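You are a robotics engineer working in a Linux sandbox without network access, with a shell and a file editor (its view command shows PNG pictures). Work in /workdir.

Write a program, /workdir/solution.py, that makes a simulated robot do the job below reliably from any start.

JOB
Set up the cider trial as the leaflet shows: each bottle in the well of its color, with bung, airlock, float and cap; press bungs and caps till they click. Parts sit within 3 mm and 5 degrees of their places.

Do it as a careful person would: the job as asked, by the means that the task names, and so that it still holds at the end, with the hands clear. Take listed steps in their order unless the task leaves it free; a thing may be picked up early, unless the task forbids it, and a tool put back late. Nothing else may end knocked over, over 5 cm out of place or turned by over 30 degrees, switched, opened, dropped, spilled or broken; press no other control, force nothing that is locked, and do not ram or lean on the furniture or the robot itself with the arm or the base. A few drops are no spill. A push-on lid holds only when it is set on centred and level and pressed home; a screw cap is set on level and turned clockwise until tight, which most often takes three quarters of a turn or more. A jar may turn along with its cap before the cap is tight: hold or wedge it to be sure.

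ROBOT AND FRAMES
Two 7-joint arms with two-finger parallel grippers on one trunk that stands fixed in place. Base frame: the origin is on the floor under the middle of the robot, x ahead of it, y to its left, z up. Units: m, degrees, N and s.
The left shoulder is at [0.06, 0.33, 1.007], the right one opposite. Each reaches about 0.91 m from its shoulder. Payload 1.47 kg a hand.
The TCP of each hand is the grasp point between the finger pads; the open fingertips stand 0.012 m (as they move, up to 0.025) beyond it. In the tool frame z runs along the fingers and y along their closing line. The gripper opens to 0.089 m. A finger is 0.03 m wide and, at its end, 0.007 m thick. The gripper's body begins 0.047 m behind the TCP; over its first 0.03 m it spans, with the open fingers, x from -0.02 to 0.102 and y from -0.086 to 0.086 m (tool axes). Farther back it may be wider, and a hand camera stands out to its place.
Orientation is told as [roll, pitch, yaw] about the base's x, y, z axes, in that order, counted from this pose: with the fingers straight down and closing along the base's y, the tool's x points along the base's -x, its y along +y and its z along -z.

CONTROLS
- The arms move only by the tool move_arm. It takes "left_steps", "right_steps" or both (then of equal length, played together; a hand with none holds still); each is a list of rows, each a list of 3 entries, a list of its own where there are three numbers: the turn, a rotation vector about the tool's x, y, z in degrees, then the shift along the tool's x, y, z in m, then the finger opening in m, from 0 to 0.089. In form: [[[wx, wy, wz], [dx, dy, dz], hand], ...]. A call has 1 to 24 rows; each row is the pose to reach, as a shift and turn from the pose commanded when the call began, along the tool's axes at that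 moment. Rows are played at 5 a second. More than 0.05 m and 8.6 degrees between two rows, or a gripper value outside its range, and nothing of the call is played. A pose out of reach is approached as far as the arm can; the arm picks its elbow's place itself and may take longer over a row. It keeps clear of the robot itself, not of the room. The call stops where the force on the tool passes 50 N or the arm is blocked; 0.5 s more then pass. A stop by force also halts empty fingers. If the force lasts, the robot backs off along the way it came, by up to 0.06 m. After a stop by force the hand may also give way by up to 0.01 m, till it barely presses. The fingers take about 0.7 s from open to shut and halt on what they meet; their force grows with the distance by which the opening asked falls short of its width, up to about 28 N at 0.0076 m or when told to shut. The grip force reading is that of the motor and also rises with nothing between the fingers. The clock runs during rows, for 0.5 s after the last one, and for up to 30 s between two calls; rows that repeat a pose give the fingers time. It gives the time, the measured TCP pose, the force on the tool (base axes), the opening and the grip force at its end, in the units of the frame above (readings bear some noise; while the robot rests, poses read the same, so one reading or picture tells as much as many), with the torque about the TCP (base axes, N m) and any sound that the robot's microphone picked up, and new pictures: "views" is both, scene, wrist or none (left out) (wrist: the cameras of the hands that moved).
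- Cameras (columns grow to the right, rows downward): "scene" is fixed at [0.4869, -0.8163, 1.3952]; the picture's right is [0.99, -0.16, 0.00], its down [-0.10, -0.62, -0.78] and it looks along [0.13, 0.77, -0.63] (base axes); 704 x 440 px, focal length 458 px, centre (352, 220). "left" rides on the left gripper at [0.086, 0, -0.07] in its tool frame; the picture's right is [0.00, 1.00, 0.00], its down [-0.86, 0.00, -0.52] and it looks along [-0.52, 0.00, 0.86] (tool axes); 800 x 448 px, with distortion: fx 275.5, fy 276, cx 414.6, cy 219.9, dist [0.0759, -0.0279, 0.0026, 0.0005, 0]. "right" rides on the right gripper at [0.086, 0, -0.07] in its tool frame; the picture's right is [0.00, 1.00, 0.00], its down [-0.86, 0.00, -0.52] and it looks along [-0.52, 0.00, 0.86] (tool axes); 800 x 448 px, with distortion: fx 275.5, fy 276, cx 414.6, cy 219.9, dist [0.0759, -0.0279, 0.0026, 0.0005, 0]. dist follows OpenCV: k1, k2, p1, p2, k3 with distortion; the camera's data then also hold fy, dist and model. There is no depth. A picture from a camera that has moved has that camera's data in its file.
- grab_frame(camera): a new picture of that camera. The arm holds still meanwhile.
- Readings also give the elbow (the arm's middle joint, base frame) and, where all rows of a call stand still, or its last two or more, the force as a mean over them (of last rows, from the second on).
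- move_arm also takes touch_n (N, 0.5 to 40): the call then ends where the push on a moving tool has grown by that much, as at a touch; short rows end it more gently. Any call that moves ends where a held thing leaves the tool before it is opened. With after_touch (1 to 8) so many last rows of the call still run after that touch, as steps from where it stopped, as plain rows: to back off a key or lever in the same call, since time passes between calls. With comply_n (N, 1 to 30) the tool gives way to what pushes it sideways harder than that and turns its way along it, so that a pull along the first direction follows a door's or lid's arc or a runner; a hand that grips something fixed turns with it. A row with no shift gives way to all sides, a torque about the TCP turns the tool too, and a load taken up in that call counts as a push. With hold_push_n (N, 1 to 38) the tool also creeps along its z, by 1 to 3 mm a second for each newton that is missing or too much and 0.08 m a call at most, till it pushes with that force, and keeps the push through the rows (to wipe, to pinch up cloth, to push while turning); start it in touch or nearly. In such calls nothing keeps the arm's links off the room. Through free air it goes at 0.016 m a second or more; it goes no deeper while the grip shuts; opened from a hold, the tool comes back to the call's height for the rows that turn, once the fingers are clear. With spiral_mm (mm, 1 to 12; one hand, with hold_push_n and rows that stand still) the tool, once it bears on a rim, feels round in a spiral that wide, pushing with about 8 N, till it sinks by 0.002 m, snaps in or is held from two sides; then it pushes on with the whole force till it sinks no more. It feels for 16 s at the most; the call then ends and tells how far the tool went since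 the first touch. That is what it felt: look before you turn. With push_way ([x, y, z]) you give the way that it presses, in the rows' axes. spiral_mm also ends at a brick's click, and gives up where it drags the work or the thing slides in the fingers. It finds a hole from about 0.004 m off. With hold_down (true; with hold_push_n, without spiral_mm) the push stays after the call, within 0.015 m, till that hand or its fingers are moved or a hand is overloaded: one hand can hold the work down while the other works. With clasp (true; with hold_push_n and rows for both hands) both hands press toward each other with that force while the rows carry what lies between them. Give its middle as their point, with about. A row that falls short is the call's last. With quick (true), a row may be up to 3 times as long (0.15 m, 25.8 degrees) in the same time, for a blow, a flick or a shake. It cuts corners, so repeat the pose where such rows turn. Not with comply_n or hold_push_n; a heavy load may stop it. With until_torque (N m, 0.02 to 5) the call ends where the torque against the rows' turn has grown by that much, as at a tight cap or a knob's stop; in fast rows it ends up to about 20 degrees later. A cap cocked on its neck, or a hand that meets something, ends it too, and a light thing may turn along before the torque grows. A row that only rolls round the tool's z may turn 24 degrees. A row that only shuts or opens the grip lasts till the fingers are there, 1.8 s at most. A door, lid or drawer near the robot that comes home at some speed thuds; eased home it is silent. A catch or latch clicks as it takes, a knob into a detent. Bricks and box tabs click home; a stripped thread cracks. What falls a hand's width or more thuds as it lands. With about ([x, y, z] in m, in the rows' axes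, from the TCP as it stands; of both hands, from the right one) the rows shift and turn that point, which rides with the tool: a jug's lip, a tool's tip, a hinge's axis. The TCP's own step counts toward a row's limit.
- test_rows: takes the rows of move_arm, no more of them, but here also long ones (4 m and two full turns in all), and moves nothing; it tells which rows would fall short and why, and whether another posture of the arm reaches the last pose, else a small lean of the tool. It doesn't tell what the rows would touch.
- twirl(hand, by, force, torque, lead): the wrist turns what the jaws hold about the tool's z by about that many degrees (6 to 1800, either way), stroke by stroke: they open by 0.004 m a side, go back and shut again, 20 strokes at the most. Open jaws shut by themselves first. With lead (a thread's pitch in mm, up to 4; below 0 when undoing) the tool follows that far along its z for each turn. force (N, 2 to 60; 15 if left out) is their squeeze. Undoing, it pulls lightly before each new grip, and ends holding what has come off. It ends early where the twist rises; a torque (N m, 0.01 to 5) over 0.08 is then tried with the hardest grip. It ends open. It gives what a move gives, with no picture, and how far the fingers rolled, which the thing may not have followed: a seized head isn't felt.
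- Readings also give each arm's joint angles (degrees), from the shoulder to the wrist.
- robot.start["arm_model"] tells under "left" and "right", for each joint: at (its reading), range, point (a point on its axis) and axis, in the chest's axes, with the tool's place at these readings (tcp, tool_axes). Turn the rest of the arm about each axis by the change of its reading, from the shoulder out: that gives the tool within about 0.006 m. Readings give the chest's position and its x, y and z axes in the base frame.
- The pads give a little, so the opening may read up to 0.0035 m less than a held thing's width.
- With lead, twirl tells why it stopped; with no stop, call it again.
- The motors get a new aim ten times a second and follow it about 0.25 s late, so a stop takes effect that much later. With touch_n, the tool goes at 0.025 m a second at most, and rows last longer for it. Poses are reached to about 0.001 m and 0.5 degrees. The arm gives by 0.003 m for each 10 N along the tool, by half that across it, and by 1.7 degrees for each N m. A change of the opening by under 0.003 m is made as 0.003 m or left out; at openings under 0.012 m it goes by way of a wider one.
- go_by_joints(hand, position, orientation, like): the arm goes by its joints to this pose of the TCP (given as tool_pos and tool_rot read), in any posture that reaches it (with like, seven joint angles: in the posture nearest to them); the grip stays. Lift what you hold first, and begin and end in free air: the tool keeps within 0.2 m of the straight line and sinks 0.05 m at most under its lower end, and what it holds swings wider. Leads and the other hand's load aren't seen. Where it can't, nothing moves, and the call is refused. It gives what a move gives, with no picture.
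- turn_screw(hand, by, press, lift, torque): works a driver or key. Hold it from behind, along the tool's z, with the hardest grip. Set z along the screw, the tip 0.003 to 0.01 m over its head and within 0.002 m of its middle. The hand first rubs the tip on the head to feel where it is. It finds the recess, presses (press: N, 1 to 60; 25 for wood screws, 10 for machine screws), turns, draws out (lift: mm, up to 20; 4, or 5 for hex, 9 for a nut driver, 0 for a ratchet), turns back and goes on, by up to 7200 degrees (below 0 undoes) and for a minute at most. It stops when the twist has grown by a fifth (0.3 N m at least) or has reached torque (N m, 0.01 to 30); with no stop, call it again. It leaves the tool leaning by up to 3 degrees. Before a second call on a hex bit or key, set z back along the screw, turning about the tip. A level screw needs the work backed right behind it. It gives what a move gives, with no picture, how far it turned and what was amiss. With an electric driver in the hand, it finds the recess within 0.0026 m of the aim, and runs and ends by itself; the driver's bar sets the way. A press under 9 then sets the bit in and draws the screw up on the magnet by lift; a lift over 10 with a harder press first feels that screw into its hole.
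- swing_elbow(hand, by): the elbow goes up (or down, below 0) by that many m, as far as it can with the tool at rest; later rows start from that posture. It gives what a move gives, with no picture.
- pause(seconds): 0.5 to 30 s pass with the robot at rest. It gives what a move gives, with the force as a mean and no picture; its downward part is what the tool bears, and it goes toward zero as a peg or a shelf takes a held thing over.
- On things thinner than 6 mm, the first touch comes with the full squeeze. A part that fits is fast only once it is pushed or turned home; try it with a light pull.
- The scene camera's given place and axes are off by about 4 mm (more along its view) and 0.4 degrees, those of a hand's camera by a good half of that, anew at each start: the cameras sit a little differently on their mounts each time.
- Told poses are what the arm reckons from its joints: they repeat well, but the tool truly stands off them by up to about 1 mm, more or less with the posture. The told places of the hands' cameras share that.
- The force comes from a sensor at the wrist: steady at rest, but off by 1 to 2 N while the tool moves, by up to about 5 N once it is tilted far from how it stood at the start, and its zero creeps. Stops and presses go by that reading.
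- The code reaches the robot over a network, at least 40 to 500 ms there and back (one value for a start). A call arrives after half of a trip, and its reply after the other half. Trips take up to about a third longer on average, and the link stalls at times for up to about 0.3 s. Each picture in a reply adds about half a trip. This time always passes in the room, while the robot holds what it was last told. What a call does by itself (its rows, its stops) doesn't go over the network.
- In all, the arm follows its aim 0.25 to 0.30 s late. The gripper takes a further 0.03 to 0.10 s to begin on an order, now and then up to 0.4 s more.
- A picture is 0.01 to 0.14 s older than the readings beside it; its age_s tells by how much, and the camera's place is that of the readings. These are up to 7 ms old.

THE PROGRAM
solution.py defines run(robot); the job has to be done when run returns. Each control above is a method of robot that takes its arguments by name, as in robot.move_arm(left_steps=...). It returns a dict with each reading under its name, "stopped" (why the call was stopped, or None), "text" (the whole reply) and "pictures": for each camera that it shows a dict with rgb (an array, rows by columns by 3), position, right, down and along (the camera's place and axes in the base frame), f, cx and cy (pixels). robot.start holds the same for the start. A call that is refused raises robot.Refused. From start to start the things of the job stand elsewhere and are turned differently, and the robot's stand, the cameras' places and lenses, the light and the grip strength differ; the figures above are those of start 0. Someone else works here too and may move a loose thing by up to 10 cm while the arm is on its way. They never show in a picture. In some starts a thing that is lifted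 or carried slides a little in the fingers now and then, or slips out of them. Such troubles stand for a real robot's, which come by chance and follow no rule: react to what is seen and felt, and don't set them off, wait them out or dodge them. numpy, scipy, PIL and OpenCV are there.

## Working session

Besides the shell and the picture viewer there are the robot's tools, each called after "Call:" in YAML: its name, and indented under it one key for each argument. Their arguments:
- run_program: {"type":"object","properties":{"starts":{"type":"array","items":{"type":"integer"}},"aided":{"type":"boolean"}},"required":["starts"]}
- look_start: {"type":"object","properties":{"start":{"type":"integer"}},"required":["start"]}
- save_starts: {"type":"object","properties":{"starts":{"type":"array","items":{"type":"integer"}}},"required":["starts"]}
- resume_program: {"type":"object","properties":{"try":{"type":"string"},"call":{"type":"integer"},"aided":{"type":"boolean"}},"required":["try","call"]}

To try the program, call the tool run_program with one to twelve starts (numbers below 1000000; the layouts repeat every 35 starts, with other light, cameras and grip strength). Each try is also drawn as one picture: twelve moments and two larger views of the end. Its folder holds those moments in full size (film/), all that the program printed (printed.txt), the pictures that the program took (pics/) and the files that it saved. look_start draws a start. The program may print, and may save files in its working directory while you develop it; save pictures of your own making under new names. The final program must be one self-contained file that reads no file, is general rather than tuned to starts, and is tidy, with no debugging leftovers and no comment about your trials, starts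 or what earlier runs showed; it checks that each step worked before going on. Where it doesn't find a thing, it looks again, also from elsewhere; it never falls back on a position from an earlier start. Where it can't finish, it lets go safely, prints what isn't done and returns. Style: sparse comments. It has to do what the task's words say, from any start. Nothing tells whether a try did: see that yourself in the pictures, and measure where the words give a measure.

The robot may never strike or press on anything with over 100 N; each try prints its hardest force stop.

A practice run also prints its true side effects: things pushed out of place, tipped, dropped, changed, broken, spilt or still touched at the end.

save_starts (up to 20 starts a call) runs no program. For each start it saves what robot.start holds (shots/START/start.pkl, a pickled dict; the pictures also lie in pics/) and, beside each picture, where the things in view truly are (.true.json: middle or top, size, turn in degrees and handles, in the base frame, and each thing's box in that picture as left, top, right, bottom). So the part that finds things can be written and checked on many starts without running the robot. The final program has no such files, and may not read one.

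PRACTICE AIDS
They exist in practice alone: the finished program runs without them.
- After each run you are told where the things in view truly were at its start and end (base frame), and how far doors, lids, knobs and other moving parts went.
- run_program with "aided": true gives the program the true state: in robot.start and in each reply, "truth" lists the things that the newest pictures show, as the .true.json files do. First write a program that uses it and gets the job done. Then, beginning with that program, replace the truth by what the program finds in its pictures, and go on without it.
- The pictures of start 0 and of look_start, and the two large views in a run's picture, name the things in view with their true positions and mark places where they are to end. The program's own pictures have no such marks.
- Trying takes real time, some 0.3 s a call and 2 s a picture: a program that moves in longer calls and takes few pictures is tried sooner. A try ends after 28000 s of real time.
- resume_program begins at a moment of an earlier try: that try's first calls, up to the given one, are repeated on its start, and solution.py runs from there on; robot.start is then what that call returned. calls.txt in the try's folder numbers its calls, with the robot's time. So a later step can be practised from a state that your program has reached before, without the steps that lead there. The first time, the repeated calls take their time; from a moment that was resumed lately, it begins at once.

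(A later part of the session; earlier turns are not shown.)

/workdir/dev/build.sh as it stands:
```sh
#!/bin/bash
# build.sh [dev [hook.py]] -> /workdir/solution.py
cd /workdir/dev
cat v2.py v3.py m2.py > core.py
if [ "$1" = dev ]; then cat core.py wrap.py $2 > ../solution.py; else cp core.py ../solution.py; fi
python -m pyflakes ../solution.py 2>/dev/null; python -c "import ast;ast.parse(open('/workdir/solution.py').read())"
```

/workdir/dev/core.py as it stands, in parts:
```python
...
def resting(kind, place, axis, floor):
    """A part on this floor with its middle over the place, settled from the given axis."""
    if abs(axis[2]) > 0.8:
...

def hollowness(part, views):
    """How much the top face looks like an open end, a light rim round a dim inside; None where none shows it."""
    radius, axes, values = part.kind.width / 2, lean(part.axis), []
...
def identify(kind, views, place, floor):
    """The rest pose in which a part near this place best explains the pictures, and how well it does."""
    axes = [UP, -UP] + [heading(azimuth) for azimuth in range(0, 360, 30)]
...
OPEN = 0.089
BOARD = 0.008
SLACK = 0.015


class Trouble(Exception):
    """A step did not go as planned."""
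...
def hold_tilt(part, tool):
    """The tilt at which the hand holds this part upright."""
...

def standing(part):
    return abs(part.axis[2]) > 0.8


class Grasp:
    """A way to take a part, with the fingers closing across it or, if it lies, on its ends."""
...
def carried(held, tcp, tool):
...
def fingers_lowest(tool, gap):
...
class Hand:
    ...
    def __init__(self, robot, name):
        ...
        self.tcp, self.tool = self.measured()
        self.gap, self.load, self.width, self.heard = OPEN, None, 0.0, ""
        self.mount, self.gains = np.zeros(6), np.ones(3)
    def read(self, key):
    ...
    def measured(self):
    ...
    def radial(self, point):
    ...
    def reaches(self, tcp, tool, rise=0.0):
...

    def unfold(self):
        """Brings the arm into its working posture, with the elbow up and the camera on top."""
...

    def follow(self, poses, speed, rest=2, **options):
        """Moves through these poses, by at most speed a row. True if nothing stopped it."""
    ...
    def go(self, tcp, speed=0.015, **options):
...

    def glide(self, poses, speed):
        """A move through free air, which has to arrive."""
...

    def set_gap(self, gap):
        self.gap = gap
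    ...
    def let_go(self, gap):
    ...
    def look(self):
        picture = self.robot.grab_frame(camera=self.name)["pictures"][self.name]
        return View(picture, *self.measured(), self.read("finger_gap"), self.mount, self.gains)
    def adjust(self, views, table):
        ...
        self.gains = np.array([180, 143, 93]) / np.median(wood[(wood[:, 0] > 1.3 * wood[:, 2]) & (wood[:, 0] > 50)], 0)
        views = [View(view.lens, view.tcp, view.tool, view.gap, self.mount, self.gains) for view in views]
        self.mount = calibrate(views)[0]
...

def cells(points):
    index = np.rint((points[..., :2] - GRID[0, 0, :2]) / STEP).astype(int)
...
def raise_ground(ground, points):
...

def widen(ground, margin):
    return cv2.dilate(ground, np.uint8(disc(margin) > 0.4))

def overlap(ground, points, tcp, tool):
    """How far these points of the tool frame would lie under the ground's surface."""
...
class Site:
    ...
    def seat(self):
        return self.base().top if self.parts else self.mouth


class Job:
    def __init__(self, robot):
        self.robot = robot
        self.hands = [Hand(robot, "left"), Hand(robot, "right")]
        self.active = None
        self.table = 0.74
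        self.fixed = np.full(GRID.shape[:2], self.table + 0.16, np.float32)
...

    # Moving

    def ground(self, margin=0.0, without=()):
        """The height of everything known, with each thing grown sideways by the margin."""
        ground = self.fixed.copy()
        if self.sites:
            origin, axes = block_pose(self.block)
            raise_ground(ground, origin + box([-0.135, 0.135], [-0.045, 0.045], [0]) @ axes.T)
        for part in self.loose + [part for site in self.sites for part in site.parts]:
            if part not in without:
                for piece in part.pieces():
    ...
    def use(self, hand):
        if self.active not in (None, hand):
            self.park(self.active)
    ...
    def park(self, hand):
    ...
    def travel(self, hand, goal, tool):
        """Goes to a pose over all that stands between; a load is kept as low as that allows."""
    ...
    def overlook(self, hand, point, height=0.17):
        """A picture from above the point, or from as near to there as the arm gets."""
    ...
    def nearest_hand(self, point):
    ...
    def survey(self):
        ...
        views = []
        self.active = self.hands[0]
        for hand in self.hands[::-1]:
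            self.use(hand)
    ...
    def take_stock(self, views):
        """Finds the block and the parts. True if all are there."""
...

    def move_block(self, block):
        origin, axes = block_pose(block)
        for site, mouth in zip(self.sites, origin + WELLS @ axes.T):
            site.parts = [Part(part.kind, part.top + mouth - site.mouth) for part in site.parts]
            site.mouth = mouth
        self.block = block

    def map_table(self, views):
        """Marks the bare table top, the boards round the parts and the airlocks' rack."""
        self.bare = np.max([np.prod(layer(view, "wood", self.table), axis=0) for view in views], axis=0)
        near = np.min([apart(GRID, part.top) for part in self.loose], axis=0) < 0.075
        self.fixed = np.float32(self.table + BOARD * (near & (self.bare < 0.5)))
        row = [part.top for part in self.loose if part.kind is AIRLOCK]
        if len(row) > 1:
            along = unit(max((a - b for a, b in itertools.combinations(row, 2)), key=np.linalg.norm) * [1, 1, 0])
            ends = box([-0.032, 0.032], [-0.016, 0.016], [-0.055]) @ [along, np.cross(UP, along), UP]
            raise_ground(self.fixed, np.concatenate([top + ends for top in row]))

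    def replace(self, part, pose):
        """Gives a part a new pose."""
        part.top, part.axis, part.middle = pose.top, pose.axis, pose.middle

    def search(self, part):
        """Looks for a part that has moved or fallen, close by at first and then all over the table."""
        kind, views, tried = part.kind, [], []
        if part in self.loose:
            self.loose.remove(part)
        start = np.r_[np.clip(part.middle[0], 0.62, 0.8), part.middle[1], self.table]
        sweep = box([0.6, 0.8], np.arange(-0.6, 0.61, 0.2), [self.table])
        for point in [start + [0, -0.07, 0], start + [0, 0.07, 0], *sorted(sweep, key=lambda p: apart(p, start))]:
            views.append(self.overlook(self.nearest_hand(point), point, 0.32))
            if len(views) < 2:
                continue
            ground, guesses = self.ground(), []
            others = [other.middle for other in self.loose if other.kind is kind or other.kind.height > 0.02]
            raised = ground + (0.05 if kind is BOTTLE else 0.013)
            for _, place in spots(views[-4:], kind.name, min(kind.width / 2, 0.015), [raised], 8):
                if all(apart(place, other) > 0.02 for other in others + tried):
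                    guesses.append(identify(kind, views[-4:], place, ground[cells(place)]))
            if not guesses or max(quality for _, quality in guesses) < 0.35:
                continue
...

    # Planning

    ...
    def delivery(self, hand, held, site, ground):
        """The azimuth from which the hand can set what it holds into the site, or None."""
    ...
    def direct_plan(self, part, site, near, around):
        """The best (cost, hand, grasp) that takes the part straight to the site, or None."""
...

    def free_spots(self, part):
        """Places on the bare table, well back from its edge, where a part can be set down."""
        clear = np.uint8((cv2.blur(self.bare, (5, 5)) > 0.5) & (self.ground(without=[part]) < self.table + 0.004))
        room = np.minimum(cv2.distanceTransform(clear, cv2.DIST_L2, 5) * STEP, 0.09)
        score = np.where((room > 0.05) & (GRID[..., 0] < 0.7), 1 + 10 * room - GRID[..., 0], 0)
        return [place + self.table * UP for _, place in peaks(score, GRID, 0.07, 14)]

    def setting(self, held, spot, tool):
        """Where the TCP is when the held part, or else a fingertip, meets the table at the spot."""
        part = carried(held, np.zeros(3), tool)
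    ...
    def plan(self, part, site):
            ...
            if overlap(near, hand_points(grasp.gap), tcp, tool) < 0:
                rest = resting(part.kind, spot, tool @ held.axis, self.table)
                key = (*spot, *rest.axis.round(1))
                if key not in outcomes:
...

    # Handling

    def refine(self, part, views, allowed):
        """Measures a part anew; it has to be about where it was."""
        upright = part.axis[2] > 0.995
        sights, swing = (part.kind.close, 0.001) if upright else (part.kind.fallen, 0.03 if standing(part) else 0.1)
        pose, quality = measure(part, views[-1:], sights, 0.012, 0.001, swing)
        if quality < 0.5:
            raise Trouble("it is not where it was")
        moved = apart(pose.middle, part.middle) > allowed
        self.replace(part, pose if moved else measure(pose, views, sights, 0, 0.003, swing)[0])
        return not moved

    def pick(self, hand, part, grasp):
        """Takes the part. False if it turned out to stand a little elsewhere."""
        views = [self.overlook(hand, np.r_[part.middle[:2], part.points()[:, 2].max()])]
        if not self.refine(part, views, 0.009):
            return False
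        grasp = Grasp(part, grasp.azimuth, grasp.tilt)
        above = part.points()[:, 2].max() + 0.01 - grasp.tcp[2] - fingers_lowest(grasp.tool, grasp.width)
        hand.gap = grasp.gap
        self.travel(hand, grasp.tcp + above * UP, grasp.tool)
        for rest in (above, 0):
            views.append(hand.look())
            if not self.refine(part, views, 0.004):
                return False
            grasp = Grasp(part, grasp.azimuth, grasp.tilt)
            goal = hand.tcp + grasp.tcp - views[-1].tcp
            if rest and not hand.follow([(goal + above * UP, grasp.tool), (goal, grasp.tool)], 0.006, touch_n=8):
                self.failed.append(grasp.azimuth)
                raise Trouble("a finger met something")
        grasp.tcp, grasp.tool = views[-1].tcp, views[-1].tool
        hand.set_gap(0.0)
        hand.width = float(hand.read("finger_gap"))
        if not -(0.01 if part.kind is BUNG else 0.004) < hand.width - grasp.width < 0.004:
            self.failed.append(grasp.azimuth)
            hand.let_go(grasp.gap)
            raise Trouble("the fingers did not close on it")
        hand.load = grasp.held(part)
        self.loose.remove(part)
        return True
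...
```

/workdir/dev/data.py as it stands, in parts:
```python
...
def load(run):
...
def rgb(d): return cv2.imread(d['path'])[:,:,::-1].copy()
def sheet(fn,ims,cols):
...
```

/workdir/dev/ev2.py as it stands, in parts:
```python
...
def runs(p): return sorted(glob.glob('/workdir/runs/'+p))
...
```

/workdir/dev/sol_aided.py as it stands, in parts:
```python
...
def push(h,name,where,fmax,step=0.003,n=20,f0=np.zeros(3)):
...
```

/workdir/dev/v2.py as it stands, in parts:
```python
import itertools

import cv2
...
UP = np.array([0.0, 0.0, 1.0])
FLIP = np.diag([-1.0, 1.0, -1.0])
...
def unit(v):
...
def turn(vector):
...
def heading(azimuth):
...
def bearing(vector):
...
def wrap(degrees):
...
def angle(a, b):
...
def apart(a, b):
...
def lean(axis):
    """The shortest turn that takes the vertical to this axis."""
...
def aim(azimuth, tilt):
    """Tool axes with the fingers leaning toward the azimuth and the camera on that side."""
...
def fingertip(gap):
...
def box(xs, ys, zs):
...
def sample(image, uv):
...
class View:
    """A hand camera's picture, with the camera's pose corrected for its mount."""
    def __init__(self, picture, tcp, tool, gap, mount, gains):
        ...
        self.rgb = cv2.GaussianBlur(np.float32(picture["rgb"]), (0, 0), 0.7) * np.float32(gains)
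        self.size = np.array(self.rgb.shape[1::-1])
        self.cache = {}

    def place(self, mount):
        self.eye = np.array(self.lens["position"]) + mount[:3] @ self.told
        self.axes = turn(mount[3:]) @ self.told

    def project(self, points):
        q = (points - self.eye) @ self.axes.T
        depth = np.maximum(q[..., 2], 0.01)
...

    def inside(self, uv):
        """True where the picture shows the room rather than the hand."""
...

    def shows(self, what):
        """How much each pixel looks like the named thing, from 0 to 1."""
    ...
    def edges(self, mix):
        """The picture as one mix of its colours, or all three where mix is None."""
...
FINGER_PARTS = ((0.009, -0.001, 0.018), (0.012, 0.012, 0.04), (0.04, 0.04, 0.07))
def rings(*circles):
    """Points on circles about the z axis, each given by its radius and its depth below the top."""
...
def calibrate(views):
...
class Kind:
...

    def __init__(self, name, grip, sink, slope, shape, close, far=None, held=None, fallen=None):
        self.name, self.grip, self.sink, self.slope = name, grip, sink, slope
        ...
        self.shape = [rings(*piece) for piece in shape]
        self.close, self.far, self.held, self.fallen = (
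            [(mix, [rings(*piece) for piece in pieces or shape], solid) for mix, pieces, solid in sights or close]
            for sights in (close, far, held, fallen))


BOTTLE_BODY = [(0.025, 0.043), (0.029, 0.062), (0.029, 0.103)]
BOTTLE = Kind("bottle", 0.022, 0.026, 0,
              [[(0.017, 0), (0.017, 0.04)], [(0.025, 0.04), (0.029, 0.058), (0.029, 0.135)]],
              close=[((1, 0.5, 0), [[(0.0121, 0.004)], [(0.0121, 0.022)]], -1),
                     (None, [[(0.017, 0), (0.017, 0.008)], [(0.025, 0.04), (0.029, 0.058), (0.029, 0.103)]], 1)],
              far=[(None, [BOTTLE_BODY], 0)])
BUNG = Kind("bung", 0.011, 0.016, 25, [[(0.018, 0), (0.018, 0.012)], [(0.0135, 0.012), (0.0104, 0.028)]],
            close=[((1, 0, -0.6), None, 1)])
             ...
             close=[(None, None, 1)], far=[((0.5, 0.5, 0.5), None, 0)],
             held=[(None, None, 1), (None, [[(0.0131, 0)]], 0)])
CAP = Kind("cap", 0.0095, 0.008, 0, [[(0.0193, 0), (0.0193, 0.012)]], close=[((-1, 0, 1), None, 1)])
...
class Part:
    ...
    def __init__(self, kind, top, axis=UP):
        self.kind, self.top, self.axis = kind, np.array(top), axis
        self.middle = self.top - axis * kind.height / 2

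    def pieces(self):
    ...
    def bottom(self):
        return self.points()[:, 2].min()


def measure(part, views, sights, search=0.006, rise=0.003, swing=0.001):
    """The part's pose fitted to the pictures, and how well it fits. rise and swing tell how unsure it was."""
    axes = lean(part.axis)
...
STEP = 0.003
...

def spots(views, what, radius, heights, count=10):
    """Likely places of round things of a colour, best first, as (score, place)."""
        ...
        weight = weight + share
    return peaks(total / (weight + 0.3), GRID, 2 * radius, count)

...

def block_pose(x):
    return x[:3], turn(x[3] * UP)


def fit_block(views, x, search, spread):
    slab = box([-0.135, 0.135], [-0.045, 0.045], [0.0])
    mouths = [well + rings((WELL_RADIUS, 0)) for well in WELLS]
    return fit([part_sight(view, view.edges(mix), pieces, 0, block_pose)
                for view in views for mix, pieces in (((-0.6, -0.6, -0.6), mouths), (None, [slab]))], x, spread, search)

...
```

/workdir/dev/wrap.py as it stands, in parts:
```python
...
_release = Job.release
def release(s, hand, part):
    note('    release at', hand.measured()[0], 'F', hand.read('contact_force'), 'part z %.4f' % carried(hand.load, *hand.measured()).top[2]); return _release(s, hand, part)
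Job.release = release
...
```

```bash
cd /workdir/dev && python - <<'E'
s=open('v2.py').read()
def rep(a,b):
    global s
    assert s.count(a)==1,(s.count(a),a)
    s=s.replace(a,b)
rep('''        self.cache = {}

    def place''','''        self.cache = {}
        self.open = np.zeros(self.rgb.shape[:2], np.float32)
        self.open[3:-40, 3:-3] = 1
        tip, inner = fingertip(gap), gap / 2 - 0.0005
        for side, (outer, near, far) in itertools.product((-1, 1), FINGER_PARTS):
            self.hide(tcp + box([-0.017, 0.017], [side * inner, side * (inner + outer)], [tip - near, tip - far]) @ tool.T)

    def place''')
a=s.index('    def inside(self, uv):');b=s.index('    def shows(self')
s=s[:a]+'''    def hide(self, points):
        """Leaves the convex body with these corners out of the picture."""
        cv2.fillConvexPoly(self.open, cv2.convexHull(np.int32(self.project(points).round())), 0)

    def inside(self, uv):
        return sample(self.open, uv) > 0.9

'''+s[b:]
rep("        self.size = np.array(self.rgb.shape[1::-1])\n","")
rep('''BOTTLE = Kind("bottle", 0.022, 0.026, 0,
              [[(0.017, 0), (0.017, 0.04)], [(0.025, 0.04), (0.029, 0.058), (0.029, 0.135)]],
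              close=[((1, 0.5, 0), [[(0.0121, 0.004)], [(0.0121, 0.022)]], -1),
                     (None, [[(0.017, 0), (0.017, 0.008)], [(0.025, 0.04), (0.029, 0.058), (0.029, 0.103)]], 1)],
              far=[(None, [BOTTLE_BODY], 0)])''','''BOTTLE = Kind("bottle", 0.022, 0.026, 0,
              [[(0.017, 0), (0.017, 0.04)], [(0.025, 0.04), (0.029, 0.058), (0.029, 0.135)]],
              close=[MOUTH], far=[(None, [[(0.025, 0.043), (0.029, 0.062), (0.029, 0.103)]], 0)],
              held=[MOUTH, GLASS], fallen=[MOUTH, GLASS])''')
rep('''BOTTLE_BODY = [(0.025, 0.043), (0.029, 0.062), (0.029, 0.103)]
''','''MOUTH = ((1, 0.5, 0), [[(0.0121, 0.002)], [(0.0121, 0.021)]], -1)
GLASS = (None, [[(0.017, 0), (0.017, 0.008)], [(0.025, 0.04), (0.029, 0.058), (0.029, 0.103)]], 1)
''')
rep('''held=[(None, None, 1), (None, [[(0.0131, 0)]], 0)])''','''held=[(None, None, 1), (None, [[(0.0131, 0)]], 0)], seated=[(None, [[(0.012, 0)]], 0)])''')
rep('''close, far=None, held=None, fallen=None):''','''close, far=None, held=None, fallen=None, seated=None):''')
rep('''        self.close, self.far, self.held, self.fallen = (''','''        self.close, self.far, self.held, self.fallen, self.seated = (''')
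rep('''for sights in (close, far, held, fallen))''','''for sights in (close, far, held, fallen, seated))''')
rep('''        self.kind, self.top, self.axis = kind, np.array(top), axis
        self.middle = self.top - axis * kind.height / 2
''','''        self.kind, self.top, self.axis, self.colour = kind, np.array(top), axis, np.zeros(2)

    @property
    def middle(self):
        return self.top - self.axis * self.kind.height / 2

    def move(self, pose):
        self.top, self.axis = pose.top, pose.axis
''')
rep('''        return self.points()[:, 2].min()
''','''        return self.points()[:, 2].min()

    def summit(self):
        return np.r_[self.middle[:2], self.points()[:, 2].max()]
''')
rep('''def block_pose(x):
    return x[:3], turn(x[3] * UP)
''','''def block_pose(x):
    return x[:3], turn(x[3] * UP)


def block_corners(x, margin=0.0):
    origin, axes = block_pose(x)
    length, width = BLOCK_SIZE[:2] / 2 + margin
    return origin + box([-length, length], [-width, width], [0, -BLOCK_SIZE[2]]) @ axes.T
''')
open('v2.py','w').write(s)
E
cat > v3.py <<'E'


def resting(kind, place, axis, floor):
    """A part on this floor with its middle over the place, settled from the given axis."""
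    if abs(axis[2]) > 0.8:
        axis = UP * np.sign(axis[2])
    else:
        axis = heading(bearing(axis)) * np.cos(np.radians(kind.slope)) + UP * np.sin(np.radians(kind.slope))
    part = Part(kind, np.r_[place[:2], 0] + axis * kind.height / 2, axis)
    return Part(kind, part.top + (floor - part.bottom()) * UP, axis)


def filled(part, views):
    """The share of a part's silhouette that has its colour."""
    points = np.concatenate([piece.mean(0) + share * (piece - piece.mean(0))
                             for piece in part.pieces()[:1] for share in (0.4, 0.6, 0.8)])
    values = [[0.0]]
    for view in views:
        uv = view.project(points)
        values.append(sample(view.shows(part.kind.name), uv)[view.inside(uv)])
    return float(np.concatenate(values).mean())


def plain(part, views):
    """True if the middle of the part's top shows nothing but one colour."""
    points = part.top + rings(*((radius, 0) for radius in np.arange(0.001, 0.01, 0.002)))
    return all(np.linalg.norm(sample(view.edges(None), view.project(points)).std(0)) < 0.13 for view in views)


def hollowness(part, views):
    """How much the top face looks like an open end, a light rim round a dim inside; None where none shows it."""
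    radius, axes, values = part.kind.width / 2, lean(part.axis), []
    for view in views:
        if angle(part.axis, unit(view.eye - part.top)) < 68:
            uv = [view.project(part.top + rings((radius - inset, 0)) @ axes.T) for inset in (0.001, 0.0016, 0.0042)]
            outer, inner, inside = (np.log(sample(view.rgb, ring).sum(1) + 20) for ring in uv)
            values += list((np.maximum(outer, inner) - inside)[view.inside(uv[0])])
    return np.median(values) if len(values) > 20 else None


def identify(kind, views, place, floor):
    """The rest pose in which a part near this place best explains the pictures, and how well it does."""
    axes = [UP] if kind is BOTTLE else [UP, -UP] + [heading(azimuth) for azimuth in range(0, 360, 30)]
    fits = [measure(resting(kind, place, axis, floor), views, kind.fallen, 0.012, 0.003, 0.01 if axis[2] else 0.2)
            for axis in axes]
    part = max(fits, key=lambda f: f[1])[0]
    part, quality = measure(part, views, kind.fallen, 0, 0.003, 0.01 if standing(part) else 0.1)
    if kind in (FLOAT, CAP):
        flipped = Part(kind, part.top - part.axis * kind.height, -part.axis)
        ends = [hollowness(end, views) for end in (part, flipped)]
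        top, bottom = (HOLLOW if value is None else value for value in ends)
        if top > bottom:
            part = flipped
    return part, quality * filled(part, views) ** 0.5


def standing(part):
    return abs(part.axis[2]) > 0.8


HOLLOW = 0.05
E
cp m2.py m2_old.py; python - <<'E'
s=open('/workdir/dev/m2.py').read()
def rep(a,b):
    global s
    assert s.count(a)==1,(s.count(a),a)
    s=s.replace(a,b)
def between(a,b,new):
    global s
    i=s.index(a);j=s.index(b,i) if b else len(s)
    s=s[:i]+new+s[j:]
rep('''def standing(part):
    return abs(part.axis[2]) > 0.8


''','')
between('    def unfold(self):','    def follow(','''    def call(self, control, **arguments):
        try:
            reply = getattr(self.robot, control)(**arguments)
        except self.robot.Refused:
            raise Trouble("the robot refused a move")
        self.clicked |= "snap" in str(reply.get("heard"))
        return reply

    def unfold(self):
        """Brings the arm into its working posture, with the elbow up and the camera on top."""
        orientation = Rotation.from_matrix(aim(0, 30) @ FLIP).as_euler("xyz", degrees=True).tolist()
        for x, y, z in ((0.58, 0.33, 1.05), (0.55, 0.4, 1.1), (0.5, 0.25, 1.1), (0.6, 0.45, 1.15)):
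            with contextlib.suppress(Trouble):
                self.reply = self.call("go_by_joints", hand=self.name, position=[x, y * self.side, z],
                                       orientation=orientation, like=[0, 0, 0, 130, 0, 0, 0])
                break
        self.tcp, self.tool = self.measured()

    def play(self, poses, **options):
        """One call through these poses. True if it ran to its end."""
        rows = [[Rotation.from_matrix(self.tool.T @ tool).as_rotvec(degrees=True).tolist(),
                 ((tcp - self.tcp) @ self.tool).tolist(), float(self.gap)] for tcp, tool in poses]
        self.reply = self.call("move_arm", **{self.name + "_steps": rows}, views="none", **options)
        stopped = self.reply["stopped"]
        self.tcp, self.tool = self.measured() if stopped or "hold_push_n" in options else poses[-1]
        if self.load and self.read("finger_gap") < self.width - 0.004:
            self.load = None
            raise Trouble("it slipped out of the fingers")
        return not stopped

''')
rep('self.gap, self.load, self.width, self.heard = OPEN, None, 0.0, ""','self.gap, self.load, self.width, self.clicked = OPEN, None, 0.0, False')
between('    def glide(','    def set_gap','''    def glide(self, poses, speed, within=0.002):
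        """A move through free air, which has to arrive."""
        goal, axes = poses[-1]
        for _ in range(3):
            done = self.follow(poses, speed)
            self.tcp, self.tool = self.measured()
            miss = max(np.linalg.norm(self.tcp - goal), 0.08 * np.abs(self.tool - axes).max())
            if not done or not within < miss < 0.02:
                break
            poses, speed = poses[-1:], 0.01
        if not done or miss > 0.005:
            raise Trouble("the arm did not get through")

    def shift(self, by, speed=0.015):
        self.glide([(self.tcp + by, self.tool)], speed)

''')
rep('picture = self.robot.grab_frame(camera=self.name)','picture = self.call("grab_frame", camera=self.name)')
between('        views = [View(view.lens','def cells(','''        self.mount = calibrate([self.renew(view) for view in views])[0]
        return [self.renew(view) for view in views]

    def renew(self, view):
        return View(view.lens, view.tcp, view.tool, view.gap, self.mount, self.gains)


''')
between('def widen(','def overlap','''def widen(ground, margin, how=cv2.MORPH_DILATE):
    return cv2.morphologyEx(ground, how, np.uint8(disc(margin) > 0.4))


def depth_inside(mask):
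    return cv2.distanceTransform(np.uint8(mask), cv2.DIST_L2, 5) * STEP


''')
rep('''        return self.base().top if self.parts else self.mouth
''','''        return self.base().top if self.parts else self.mouth

    def home(self, kind):
        return Part(kind, self.seat() + (kind.height - kind.sink) * UP)
''')
rep('''            origin, axes = block_pose(self.block)
            raise_ground(ground, origin + box([-0.135, 0.135], [-0.045, 0.045], [0]) @ axes.T)
        for part in self.loose + [part for site in self.sites for part in site.parts]:
''','''            raise_ground(ground, block_corners(self.block))
        for part in self.known():
''')
rep('''    # Moving

''','''    # Moving

    def known(self):
        return self.loose + [part for site in self.sites for part in site.parts]

''')
between('    def move_block(','    # Planning','''    def move_block(self, block):
        block[3] -= np.pi * round((block[3] - self.block[3]) / np.pi)
        origin, axes = block_pose(block)
        for site, mouth in zip(self.sites, origin + WELLS @ axes.T):
            for part in site.parts:
                part.top = part.top + mouth - site.mouth
            site.mouth = mouth
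        self.block = block

    def map_table(self, views):
        """Marks the bare table top, the boards under the parts, the airlocks' rack and what stands behind."""
        tops = np.array([part.top for part in self.loose] + [self.block[:3]])
        block, rest = np.zeros((2, *GRID.shape[:2]), np.float32)
        raise_ground(block, block_corners(self.block, 0.012))
        wood = np.max([np.prod(layer(view, "wood", self.table), axis=0) for view in views], axis=0)
        bare = cv2.blur(wood, (3, 3)) > 0.5
        near = np.min([apart(GRID, top) for top in tops], axis=0) < 0.075
        board = widen(np.uint8(near & ~bare & (block == 0)), 0.02, cv2.MORPH_CLOSE) > 0
        self.floors = [(bare | (block > 0)) & ~board & (GRID[..., 0] > tops[:, 0].min() - 0.05), board]
        self.fixed = np.float32(self.table + BOARD * board)
        row = [part.top for part in self.loose if part.kind is AIRLOCK]
        if len(row) > 1:
            along = unit(max((a - b for a, b in itertools.combinations(row, 2)), key=np.linalg.norm) * [1, 1, 0])
            ends = box([-0.032, 0.032], [-0.016, 0.016], [-0.055]) @ [along, np.cross(UP, along), UP]
            raise_ground(self.fixed, np.concatenate([top + ends for top in row]))
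        behind = ~bare & ~board & (block == 0) & (GRID[..., 0] > tops[:, 0].max()) & (np.abs(GRID[..., 1]) < 0.56)
        count, labels = cv2.connectedComponents(widen(np.uint8(behind), 0.025, cv2.MORPH_OPEN))
        for label in range(1, count):
            raise_ground(rest, GRID[labels == label] + UP)
        inside = depth_inside(widen(rest, 0.015))
        self.fixed = np.maximum(self.fixed, (inside > 0) * np.minimum(self.table + 0.06 + 1.7 * inside, self.table + 0.3))

    def look_past(self, point, height):
        """A picture from above the point with the known parts left out."""
        view = self.overlook(self.nearest_hand(point), point, height)
        for part in self.known():
            for piece in part.pieces():
                view.hide(piece)
        return view

    def search(self, part):
        """Looks for a part that has moved or fallen, close by at first and then all over the table."""
        kind, views, tried = part.kind, [], []
        start = np.r_[np.clip(self.active.tcp[0], 0.62, 0.8), self.active.tcp[1], self.table]
        sweep = box([0.6, 0.8], np.arange(-0.6, 0.61, 0.2), [self.table])
        ground = self.ground(without=self.known())
        possible = (widen(np.uint8(self.floors[0] | self.floors[1]), 0.02) > 0) & (ground < self.table + 0.05)
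        if kind in (AIRLOCK, FLOAT):
            possible &= np.abs(ground - self.block[2]) > 1e-5
        for point in [start + [0, -0.07, 0], start + [0, 0.07, 0], *sorted(sweep, key=lambda p: apart(p, start))]:
            views = views[-3:] + [self.look_past(point, 0.32)]
            if len(views) < 2:
                continue
            raised = ground + (0.05 if kind is BOTTLE else 0.013)
            places = [(part.middle, part.bottom())] * (not tried)
            places += [(place, ground[cells(place)])
                       for _, place in spots(views, kind.name, min(kind.width / 2, 0.015), [raised], 4, possible)]
            guesses = [identify(kind, views, *place) for place in places
                       if all(apart(place[0], other) > 0.02 for other in tried)]
            for guess, score in sorted(guesses, key=lambda g: -g[1])[:2]:
                if score > 0.35 and all(apart(guess.middle, other) > 0.01 for other in tried):
                    found, score = self.examine(guess)
                    if score > 0.5:
                        part.move(found)
                        return self.loose.append(part)
                    tried.append(guess.middle)
        raise Trouble("it was not found")

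    def examine(self, guess):
        """Tells from three close pictures how a part lies."""
        top = guess.summit()
        azimuth = self.nearest_hand(top).radial(top)
        views = [self.look_past(top + reach * heading(azimuth + off), 0.17)
                 for off, reach in ((180, 0.08), (75, 0.09), (-75, 0.09))]
        return identify(guess.kind, views, guess.middle, guess.bottom())

''')
between('    def free_spots(','    def setting(','''    def free_spots(self, part):
        """Places on the table or a board, well back from the edges, where a part can be set down."""
        ground = self.ground(without=[part])
        room = np.max([depth_inside(floor & (ground < self.table + height + 0.004))
                       for floor, height in zip(self.floors, (0, BOARD))], axis=0)
        score = (room > 0.048) * (np.abs(GRID[..., 1]) < 0.5) * (1 + 10 * np.minimum(room, 0.08) - GRID[..., 0])
        return [place + ground[cells(place)] * UP for _, place in peaks(score * (GRID[..., 0] < 0.76), GRID, 0.06, 14)]

''')
rep('rest = resting(part.kind, spot, tool @ held.axis, self.table)\n                key','rest = resting(part.kind, spot, tool @ held.axis, spot[2])\n                key')
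rep('meets the table at the spot','meets the floor at the spot')
between('    # Handling',None,'''    # Handling

    def refine(self, part, views, allowed):
        """Measures a part anew; it has to be about where it was."""
        upright = part.axis[2] > 0.995
        sights, swing = (part.kind.close, 0.001) if upright else (part.kind.fallen, 0.03 if standing(part) else 0.1)
        pose, quality = measure(part, views[-1:], sights, 0.012, 0.001, swing)
        if quality < 0.5:
            raise Trouble("it is not where it was")
        moved = apart(pose.middle, part.middle) > allowed
        part.move(pose if moved else measure(pose, views, sights, 0, 0.003, swing)[0])
        return not moved

    def pick(self, hand, part, grasp):
        """Takes the part. False if it turned out to stand a little elsewhere."""
        views = [self.overlook(hand, part.summit())]
        if not self.refine(part, views, 0.009):
            return False
        grasp = Grasp(part, grasp.azimuth, grasp.tilt)
        above = part.summit()[2] + 0.01 - grasp.tcp[2] - fingers_lowest(grasp.tool, grasp.width)
        hand.gap = grasp.gap
        self.travel(hand, grasp.tcp + above * UP, grasp.tool)
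        for rest in (above, 0):
            views.append(hand.look())
            if not self.refine(part, views, 0.004):
                return False
            grasp = Grasp(part, grasp.azimuth, grasp.tilt)
            path = [(grasp.tcp + above * UP, grasp.tool), (grasp.tcp, grasp.tool)]
            if rest and not hand.follow(path, 0.006, touch_n=8):
                self.failed.append(grasp.azimuth)
                raise Trouble("a finger met something")
        grasp.tcp, grasp.tool = views[-1].tcp, views[-1].tool
        hand.set_gap(0.0)
        hand.width = float(hand.read("finger_gap"))
        if not -(0.01 if part.kind is BUNG else 0.004) < hand.width - grasp.width < 0.004:
            self.failed.append(grasp.azimuth)
            hand.let_go(grasp.gap)
            raise Trouble("the fingers did not close on it")
        hand.load = grasp.held(part)
        self.loose.remove(part)
        return True

    def put_down(self, hand, part, spot, tool):
        tcp = self.setting(hand.load, spot, tool)
        self.travel(hand, tcp + 0.02 * UP, tool)
        hand.go(tcp - 0.008 * UP, 0.003, touch_n=4)
        self.release(hand, part, resting(part.kind, spot, tool @ hand.load.axis, spot[2]))
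        self.loose.append(part)

    def release(self, hand, part, pose):
        part.move(pose)
        hand.let_go(min(max(hand.width, part.kind.width) + 0.022, OPEN))
        hand.shift((part.summit()[2] + 0.015 - hand.tcp[2] - fingers_lowest(hand.tool, hand.gap)) * UP, 0.01)

    def sight_seat(self, site, view):
        """Measures the opening that the held part is to enter. False if the block has been moved."""
        if site.parts:
            base = site.base()
            pose, quality = measure(base, [view], base.kind.close, 0.006, 0.0005)
            if quality > 0.6:
                base.move(pose)
                return True
        else:
            block, quality = fit_block([view], self.block, 0.006, [0.003, 0.003, 0.001, 0.01])
            if quality > 0.5:
                self.move_block(block)
                return True
        block, quality = find_block([view], self.block[2])
        before = site.mouth
        if quality > 0.45:
            self.move_block(block)
        elif not site.parts:
            raise Trouble("the block is not where it was")
        return apart(site.mouth, before) < 0.004

    def sight_load(self, hand, view):
        """Measures how the part sits in the fingers now. False if it has turned in them."""
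        before = carried(hand.load, view.tcp, view.tool)
        now, quality = measure_held(before, view)
        turned = quality > 0.6 and angle(now.axis, before.axis) > 2.5
        if quality > 0.6:
            axis = now.axis if turned else before.axis
            hand.load = Part(now.kind, (now.top - view.tcp) @ view.tool, unit(axis @ view.tool * [1, 0, 1]))
        return not turned

    def line_up(self, hand, site):
        """Holds the part upright just short of the site, sights both and gives the TCP at which they meet."""
        kind = hand.load.kind
        for _ in range(4):
            azimuth = self.delivery(hand, hand.load, site, self.ground(0.003, site.parts))
            if azimuth is None:
                raise Trouble("it cannot be set in as it is held")
            tilt = hold_tilt(hand.load, np.eye(3))
            tool, back = aim(azimuth, tilt), (0.055 + 0.002 * max(tilt - 45, 0)) * heading(azimuth)
            self.travel(hand, site.seat() + (kind.height + 0.02) * UP - back - tool @ hand.load.top, tool)
            view = hand.look()
            if self.sight_load(hand, view) & self.sight_seat(site, view):
                break
        return site.seat() - hand.tool @ (hand.load.top - kind.height * hand.load.axis)

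    def insert(self, hand, part, site):
        kind = part.kind
        depth, force, enough = {BOTTLE: (0.032, 14, 0.02), BUNG: (0.019, 11, 0.006), AIRLOCK: (0.027, 5, 0.014),
                                FLOAT: (0.019, 5, 0.014), CAP: (0.011, 5, 0.003)}[kind]
        for nudge in ((0, 0), (0, 0), (0.002, 0), (-0.002, 0), (0, 0.002), (0, -0.002)):
            entry, tool = self.line_up(hand, site) + np.r_[nudge, 0], hand.tool
            hand.glide([(entry + 0.018 * UP, tool), (entry + 0.005 * UP, tool)], 0.012, 0.0006)
            hand.go(entry - depth * UP - 0.002 * (kind is BUNG) * heading(hand.radial(entry)), 0.002, touch_n=force)
            if (entry - hand.measured()[0])[2] > enough:
                return self.release(hand, part, site.home(kind))
            hand.glide([(entry + 0.015 * UP, tool)], 0.008)
        raise Trouble("it does not go in")

    def seated(self, part, site):
        """Looks whether the part stands in its seat. If it is there at all, it counts as found."""
        kind, home = part.kind, site.home(part.kind)
        hand = max(self.hands, key=lambda h: (self.pressing(h, home.top, 0) is not None, h is self.active))
        across = np.cross(UP, heading(hand.radial(home.top)))
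        views = [self.overlook(hand, home.top + side * across, 0.15) for side in (-0.025, 0.025)]
        pose, quality = measure(home, views, kind.seated, 0.004, 0.004)
        rise = (pose.top - home.top)[2]
        good = quality > 0.55 and apart(pose.top, home.top) < 0.004 and -0.005 < rise < (0.012 if kind is BUNG else 0.005)
        if kind is FLOAT:
            good = good and plain(pose, views)
        if good:
            part.move(pose if kind in (BUNG, CAP) else Part(kind, np.r_[pose.top[:2], home.top[2]]))
        else:
            pose, quality = max((measure(Part(kind, home.top + share * kind.sink * UP), views, kind.fallen, 0.012, 0.005, 0.15)
                                 for share in (0.3, 0.8)), key=lambda f: f[1])
            if quality * filled(pose, views) ** 0.5 < 0.6:
                return False
            part.move(pose)
        self.loose.append(part)
        return good

    def pressing(self, hand, point, off):
        """The pose in which the fingertips touch the point side by side, or None if it is out of reach."""
        for tilt in (30, 35, 40, 45):
            tool = aim(hand.radial(point) + off, tilt)
            tcp = point - tool @ [-0.015, 0, fingertip(PRESS_GAP)]
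            if hand.reaches(tcp, tool, 0.05):
                return tcp, tool
        return None

    def press(self, part, site):
        """Presses a bung or cap home, from other sides too if need be. True once it has clicked."""
        hand = self.active
        for off, ahead in ((0, 0), (60, 0), (-60, 0), (0, 0.005), (0, -0.005)):
            pose = self.pressing(hand, part.top + ahead * heading(hand.radial(part.top)), off)
            if pose:
                hand.gap = PRESS_GAP
                self.travel(hand, pose[0] + 0.025 * UP, pose[1])
                hand.glide([(pose[0] + 0.003 * UP, pose[1])], 0.015, 0.001)
                hand.push(24 if part.kind is BUNG else 8)
                hand.glide([(pose[0] + 0.015 * UP, pose[1])], 0.01)
                if hand.clicked:
                    part.move(Part(part.kind, np.r_[part.top[:2], site.home(part.kind).top[2]]))
                    return True
        return False

    def recover(self, part):
        """Leaves the hand empty and clear after trouble."""
        hand = self.active
        if part in self.loose:
            self.loose.remove(part)
        hand.go(hand.tcp + 0.04 * UP)
        if hand.load:
            tilt = np.clip(hold_tilt(hand.load, np.eye(3)), -30, 70) if hand.load.kind is BOTTLE else 30
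            places = [(spot, aim(hand.radial(spot), tilt)) for spot in self.free_spots(part)]
            spot, tool = min(places, key=lambda place: apart(place[0], hand.tcp)
                             + 1 - hand.reaches(self.setting(hand.load, *place), place[1], 0.05))
            self.put_down(hand, part, spot, tool)

    def mount(self, part, site):
        """Sets one part into a site, whatever happens to it on the way."""
        self.failed, trouble = [], None
        for hand in self.hands:
            hand.clicked = False
        for _ in range(16):
            try:
                if trouble:
                    self.recover(part)
                    trouble = None
                if part not in self.loose and apart(self.active.tcp, site.mouth) < 0.09 and self.seated(part, site):
                    if part.kind not in (BUNG, CAP) or self.press(part, site):
                        self.loose.remove(part)
                        return site.parts.append(part)
                if part not in self.loose:
                    self.search(part)
                hand, grasp, stop = self.plan(part, site)
                if not self.pick(hand, part, grasp):
                    continue
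                if stop:
                    self.put_down(hand, part, *stop)
                else:
                    self.insert(hand, part, site)
            except Trouble as error:
                trouble = str(error)
                print(f"The {part.kind.name}: {trouble}.")
        self.recover(part)
        raise Trouble(trouble or "it does not stay in its seat")

    def choose(self, kind, site):
        """The part for this site: the bottle of its colour, or else the one that is easiest to bring."""
        parts = [part for part in self.loose if part.kind is kind]
        if kind is BOTTLE:
            sites = [site] + [other for other in self.sites if other is not site and not other.parts]
            parts += [Part(kind, site.mouth) for _ in sites[len(parts):]]
            return max(itertools.permutations(parts), key=lambda order: sum(
                unit(part.colour + 1e-9) @ unit(other.colour) for part, other in zip(order, sites)))[0]

        def cost(part):
            plan = self.direct_plan(part, site, self.ground(0.003, [part]), self.ground(0.003, [part] + site.parts))
            return (plan[0] if plan else 10) + part.top[0]

        return min(parts, key=cost, default=Part(kind, site.mouth))

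    def work(self):
        self.survey()
        for level, kind in enumerate(KINDS):
            supply = np.mean([part.top for part in self.loose if part.kind is kind] or [self.block[:3]], axis=0)
            for site in sorted(self.sites, key=lambda site: -apart(site.mouth, supply)):
                if len(site.parts) == level:
                    try:
                        self.mount(self.choose(kind, site), site)
                    except Trouble as trouble:
                        if self.active.load:
                            raise
                        print(f"Not done: one {kind.name} and what goes on top of it, as {trouble}.")

    def finish(self):
        """Lowers whatever is still held till it touches, lets go and takes the hand away."""
        hand = self.active
        if hand.load:
            with contextlib.suppress(Trouble):
                hand.go(np.r_[hand.tcp[:2], self.table], 0.005, touch_n=4)
            hand.let_go(hand.width + 0.022)
        self.park(hand)


def run(robot):
    job = Job(robot)
    for step in (job.work, job.finish):
        try:
            step()
        except Trouble as trouble:
            print(f"Not done: the rest of the job, as {trouble}.")
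''')
rep('''    def set_gap(self, gap):''','''    def push(self, firm):
        """Presses straight down, giving way sideways, till it has clicked and the push has been firm."""
        free, back, after = self.read("contact_force"), -heading(self.radial(self.tcp)), 0
        for step in range(15):
            force = self.read("contact_force") - free
            after += self.clicked
            if after and (force[2] > firm or after > 2 and force[2] > 8):
                return
            shift = force * [0.0002, 0.0003, 0] - 0.004 * UP + 0.0006 * (step > 0) * back
            if not self.go(self.tcp + shift, 0.0021, rest=1):
                break
        if not self.clicked:
            self.play([(self.tcp, self.tool)] * 14, hold_push_n=38, push_way=(unit(0.2 * back - UP) @ self.tool).tolist())

    def set_gap(self, gap):''')
rep('SLACK = 0.015\n','SLACK = 0.015\nPRESS_GAP = 0.018\n')
rep("self.active = None\n","self.active = self.hands[0]\n")
rep("        self.active = self.hands[0]\n        for hand in self.hands[::-1]","        for hand in self.hands[::-1]")
rep("if self.active not in (None, hand):","if self.active is not hand:")
open('/workdir/dev/m2.py','w').write(s)
s=open('/workdir/dev/v2.py').read()
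rep('import itertools\n','import contextlib\nimport itertools\n')
rep('def spots(views, what, radius, heights, count=10):','def spots(views, what, radius, heights, count=10, possible=1):')
rep('return peaks(total / (weight + 0.3), GRID','return peaks(possible * total / (weight + 0.3), GRID')
open('/workdir/dev/v2.py','w').write(s)
s=open('/workdir/dev/wrap.py').read()
rep("def release(s, hand, part):","def release(s, hand, part, pose):")
rep("return _release(s, hand, part)","return _release(s, hand, part, pose)")
open('/workdir/dev/wrap.py','w').write(s)
E
./build.sh dev
cat > t16.py <<'E'
from ev2 import *
import core
class R: start={'chest position':[0,0,1.007],**{h+k:v for h in('left','right') for k,v in(('_tool_pos',[.5,0,1]),('_tool_rot',[0,0,0]))}}
def job(r):
    D=load(r);V=[view(d) for d in D if d['tag'].startswith(('over','survey'))];J=Job(R);ok=J.take_stock(V);J.map_table(V);return J,D,ok
if __name__=='__main__':
  O=[]
  for r in runs('021*')+runs('018*')[:10]:
    J,D,ok=job(r);g=J.ground();im=cv2.applyColorMap(np.uint8(np.clip(np.sqrt(np.maximum(g-J.table,0)/.3)*255,0,255)),cv2.COLORMAP_TURBO)[:,:,::-1].copy()
    im[J.floors[0]&(g<J.table+.002)]=(200,200,200)
    J.loose=[p for p in J.loose if p.kind not in(BOTTLE,)]
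    for s in J.free_spots(None): cv2.circle(im,tuple(int(c) for c in cells(s)[::-1]),3,(255,0,0),-1)
    O.append(im[::-1,::-1]);print(ok,end=' ')
  sheet('/workdir/pics/a.png',O,3)
E
python t16.py
```

```text
True True True True True True True True True True True True 
```

View /workdir/pics/a.png

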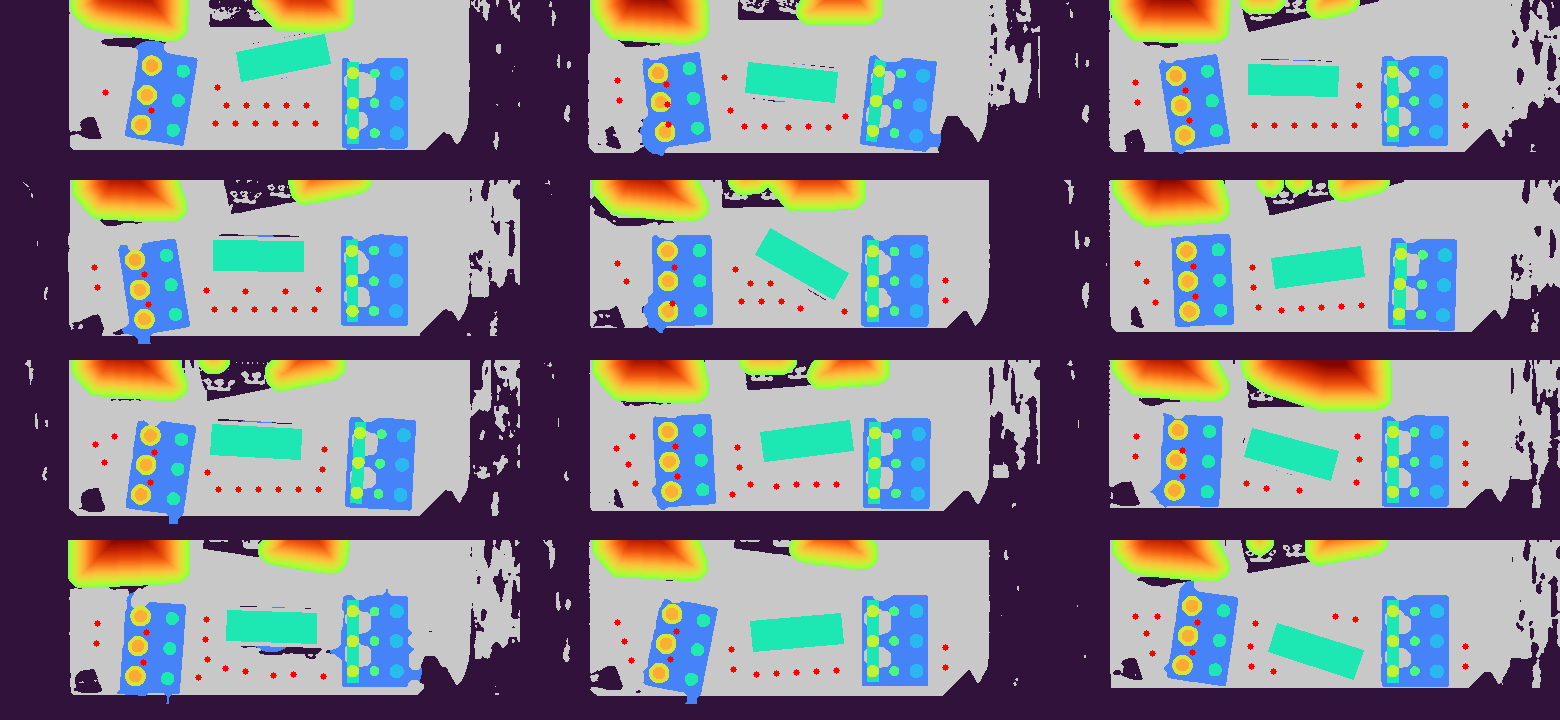

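```bash
cd /workdir/dev && cat > ed.py <<'E'
class Ed:
    def __init__(s,f): s.f='/workdir/dev/'+f;s.s=open(s.f).read()
    def rep(s,a,b):
        assert s.s.count(a)==1,(s.s.count(a),a)
        s.s=s.s.replace(a,b)
    def between(s,a,b,new):
        i=s.s.index(a);j=s.s.index(b,i) if b else len(s.s)
        s.s=s.s[:i]+new+s.s[j:]
    def __enter__(s): return s
    def __exit__(s,t,*a):
        if t is None: open(s.f,'w').write(s.s)
E
python - <<'E'
from ed import Ed
with Ed('m2.py') as e:
    e.rep('''def depth_inside(''','''def patches(mask, radius):
    """The convex hulls of those patches of a mask that are wider than a disc."""
    solid = widen(widen(np.uint8(mask), 0.01, cv2.MORPH_CLOSE), radius, cv2.MORPH_OPEN)
    count, labels = cv2.connectedComponents(solid)
    hulls = np.zeros(mask.shape, np.float32)
    for label in range(1, count):
        raise_ground(hulls, GRID[labels == label] + UP)
    return hulls


def depth_inside(''')
    e.rep("block, rest = np.zeros((2, *GRID.shape[:2]), np.float32)","block = np.zeros(GRID.shape[:2], np.float32)")
    e.rep("board = widen(np.uint8(near & ~bare & (block == 0)), 0.02, cv2.MORPH_CLOSE) > 0","board = patches(near & ~bare & (block == 0), 0.012) > 0")
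    e.between("        count, labels = cv2.connectedComponents(widen(np.uint8(behind)","        self.fixed = np.maximum(self.fixed, (inside","        inside = depth_inside(widen(patches(behind, 0.022), 0.015))\n")
    e.rep("(GRID[..., 0] > tops[:, 0].max()) &","(GRID[..., 0] > tops[:, 0].max() + 0.04) &")
    e.rep("near = np.min([apart(GRID, top) for top in tops], axis=0) < 0.075","near = np.min([apart(GRID, part.top) for part in self.loose], axis=0, initial=1) < 0.07")
E
./build.sh dev; python t16.py
```

```text
True True True True True True True True True True True True 
```

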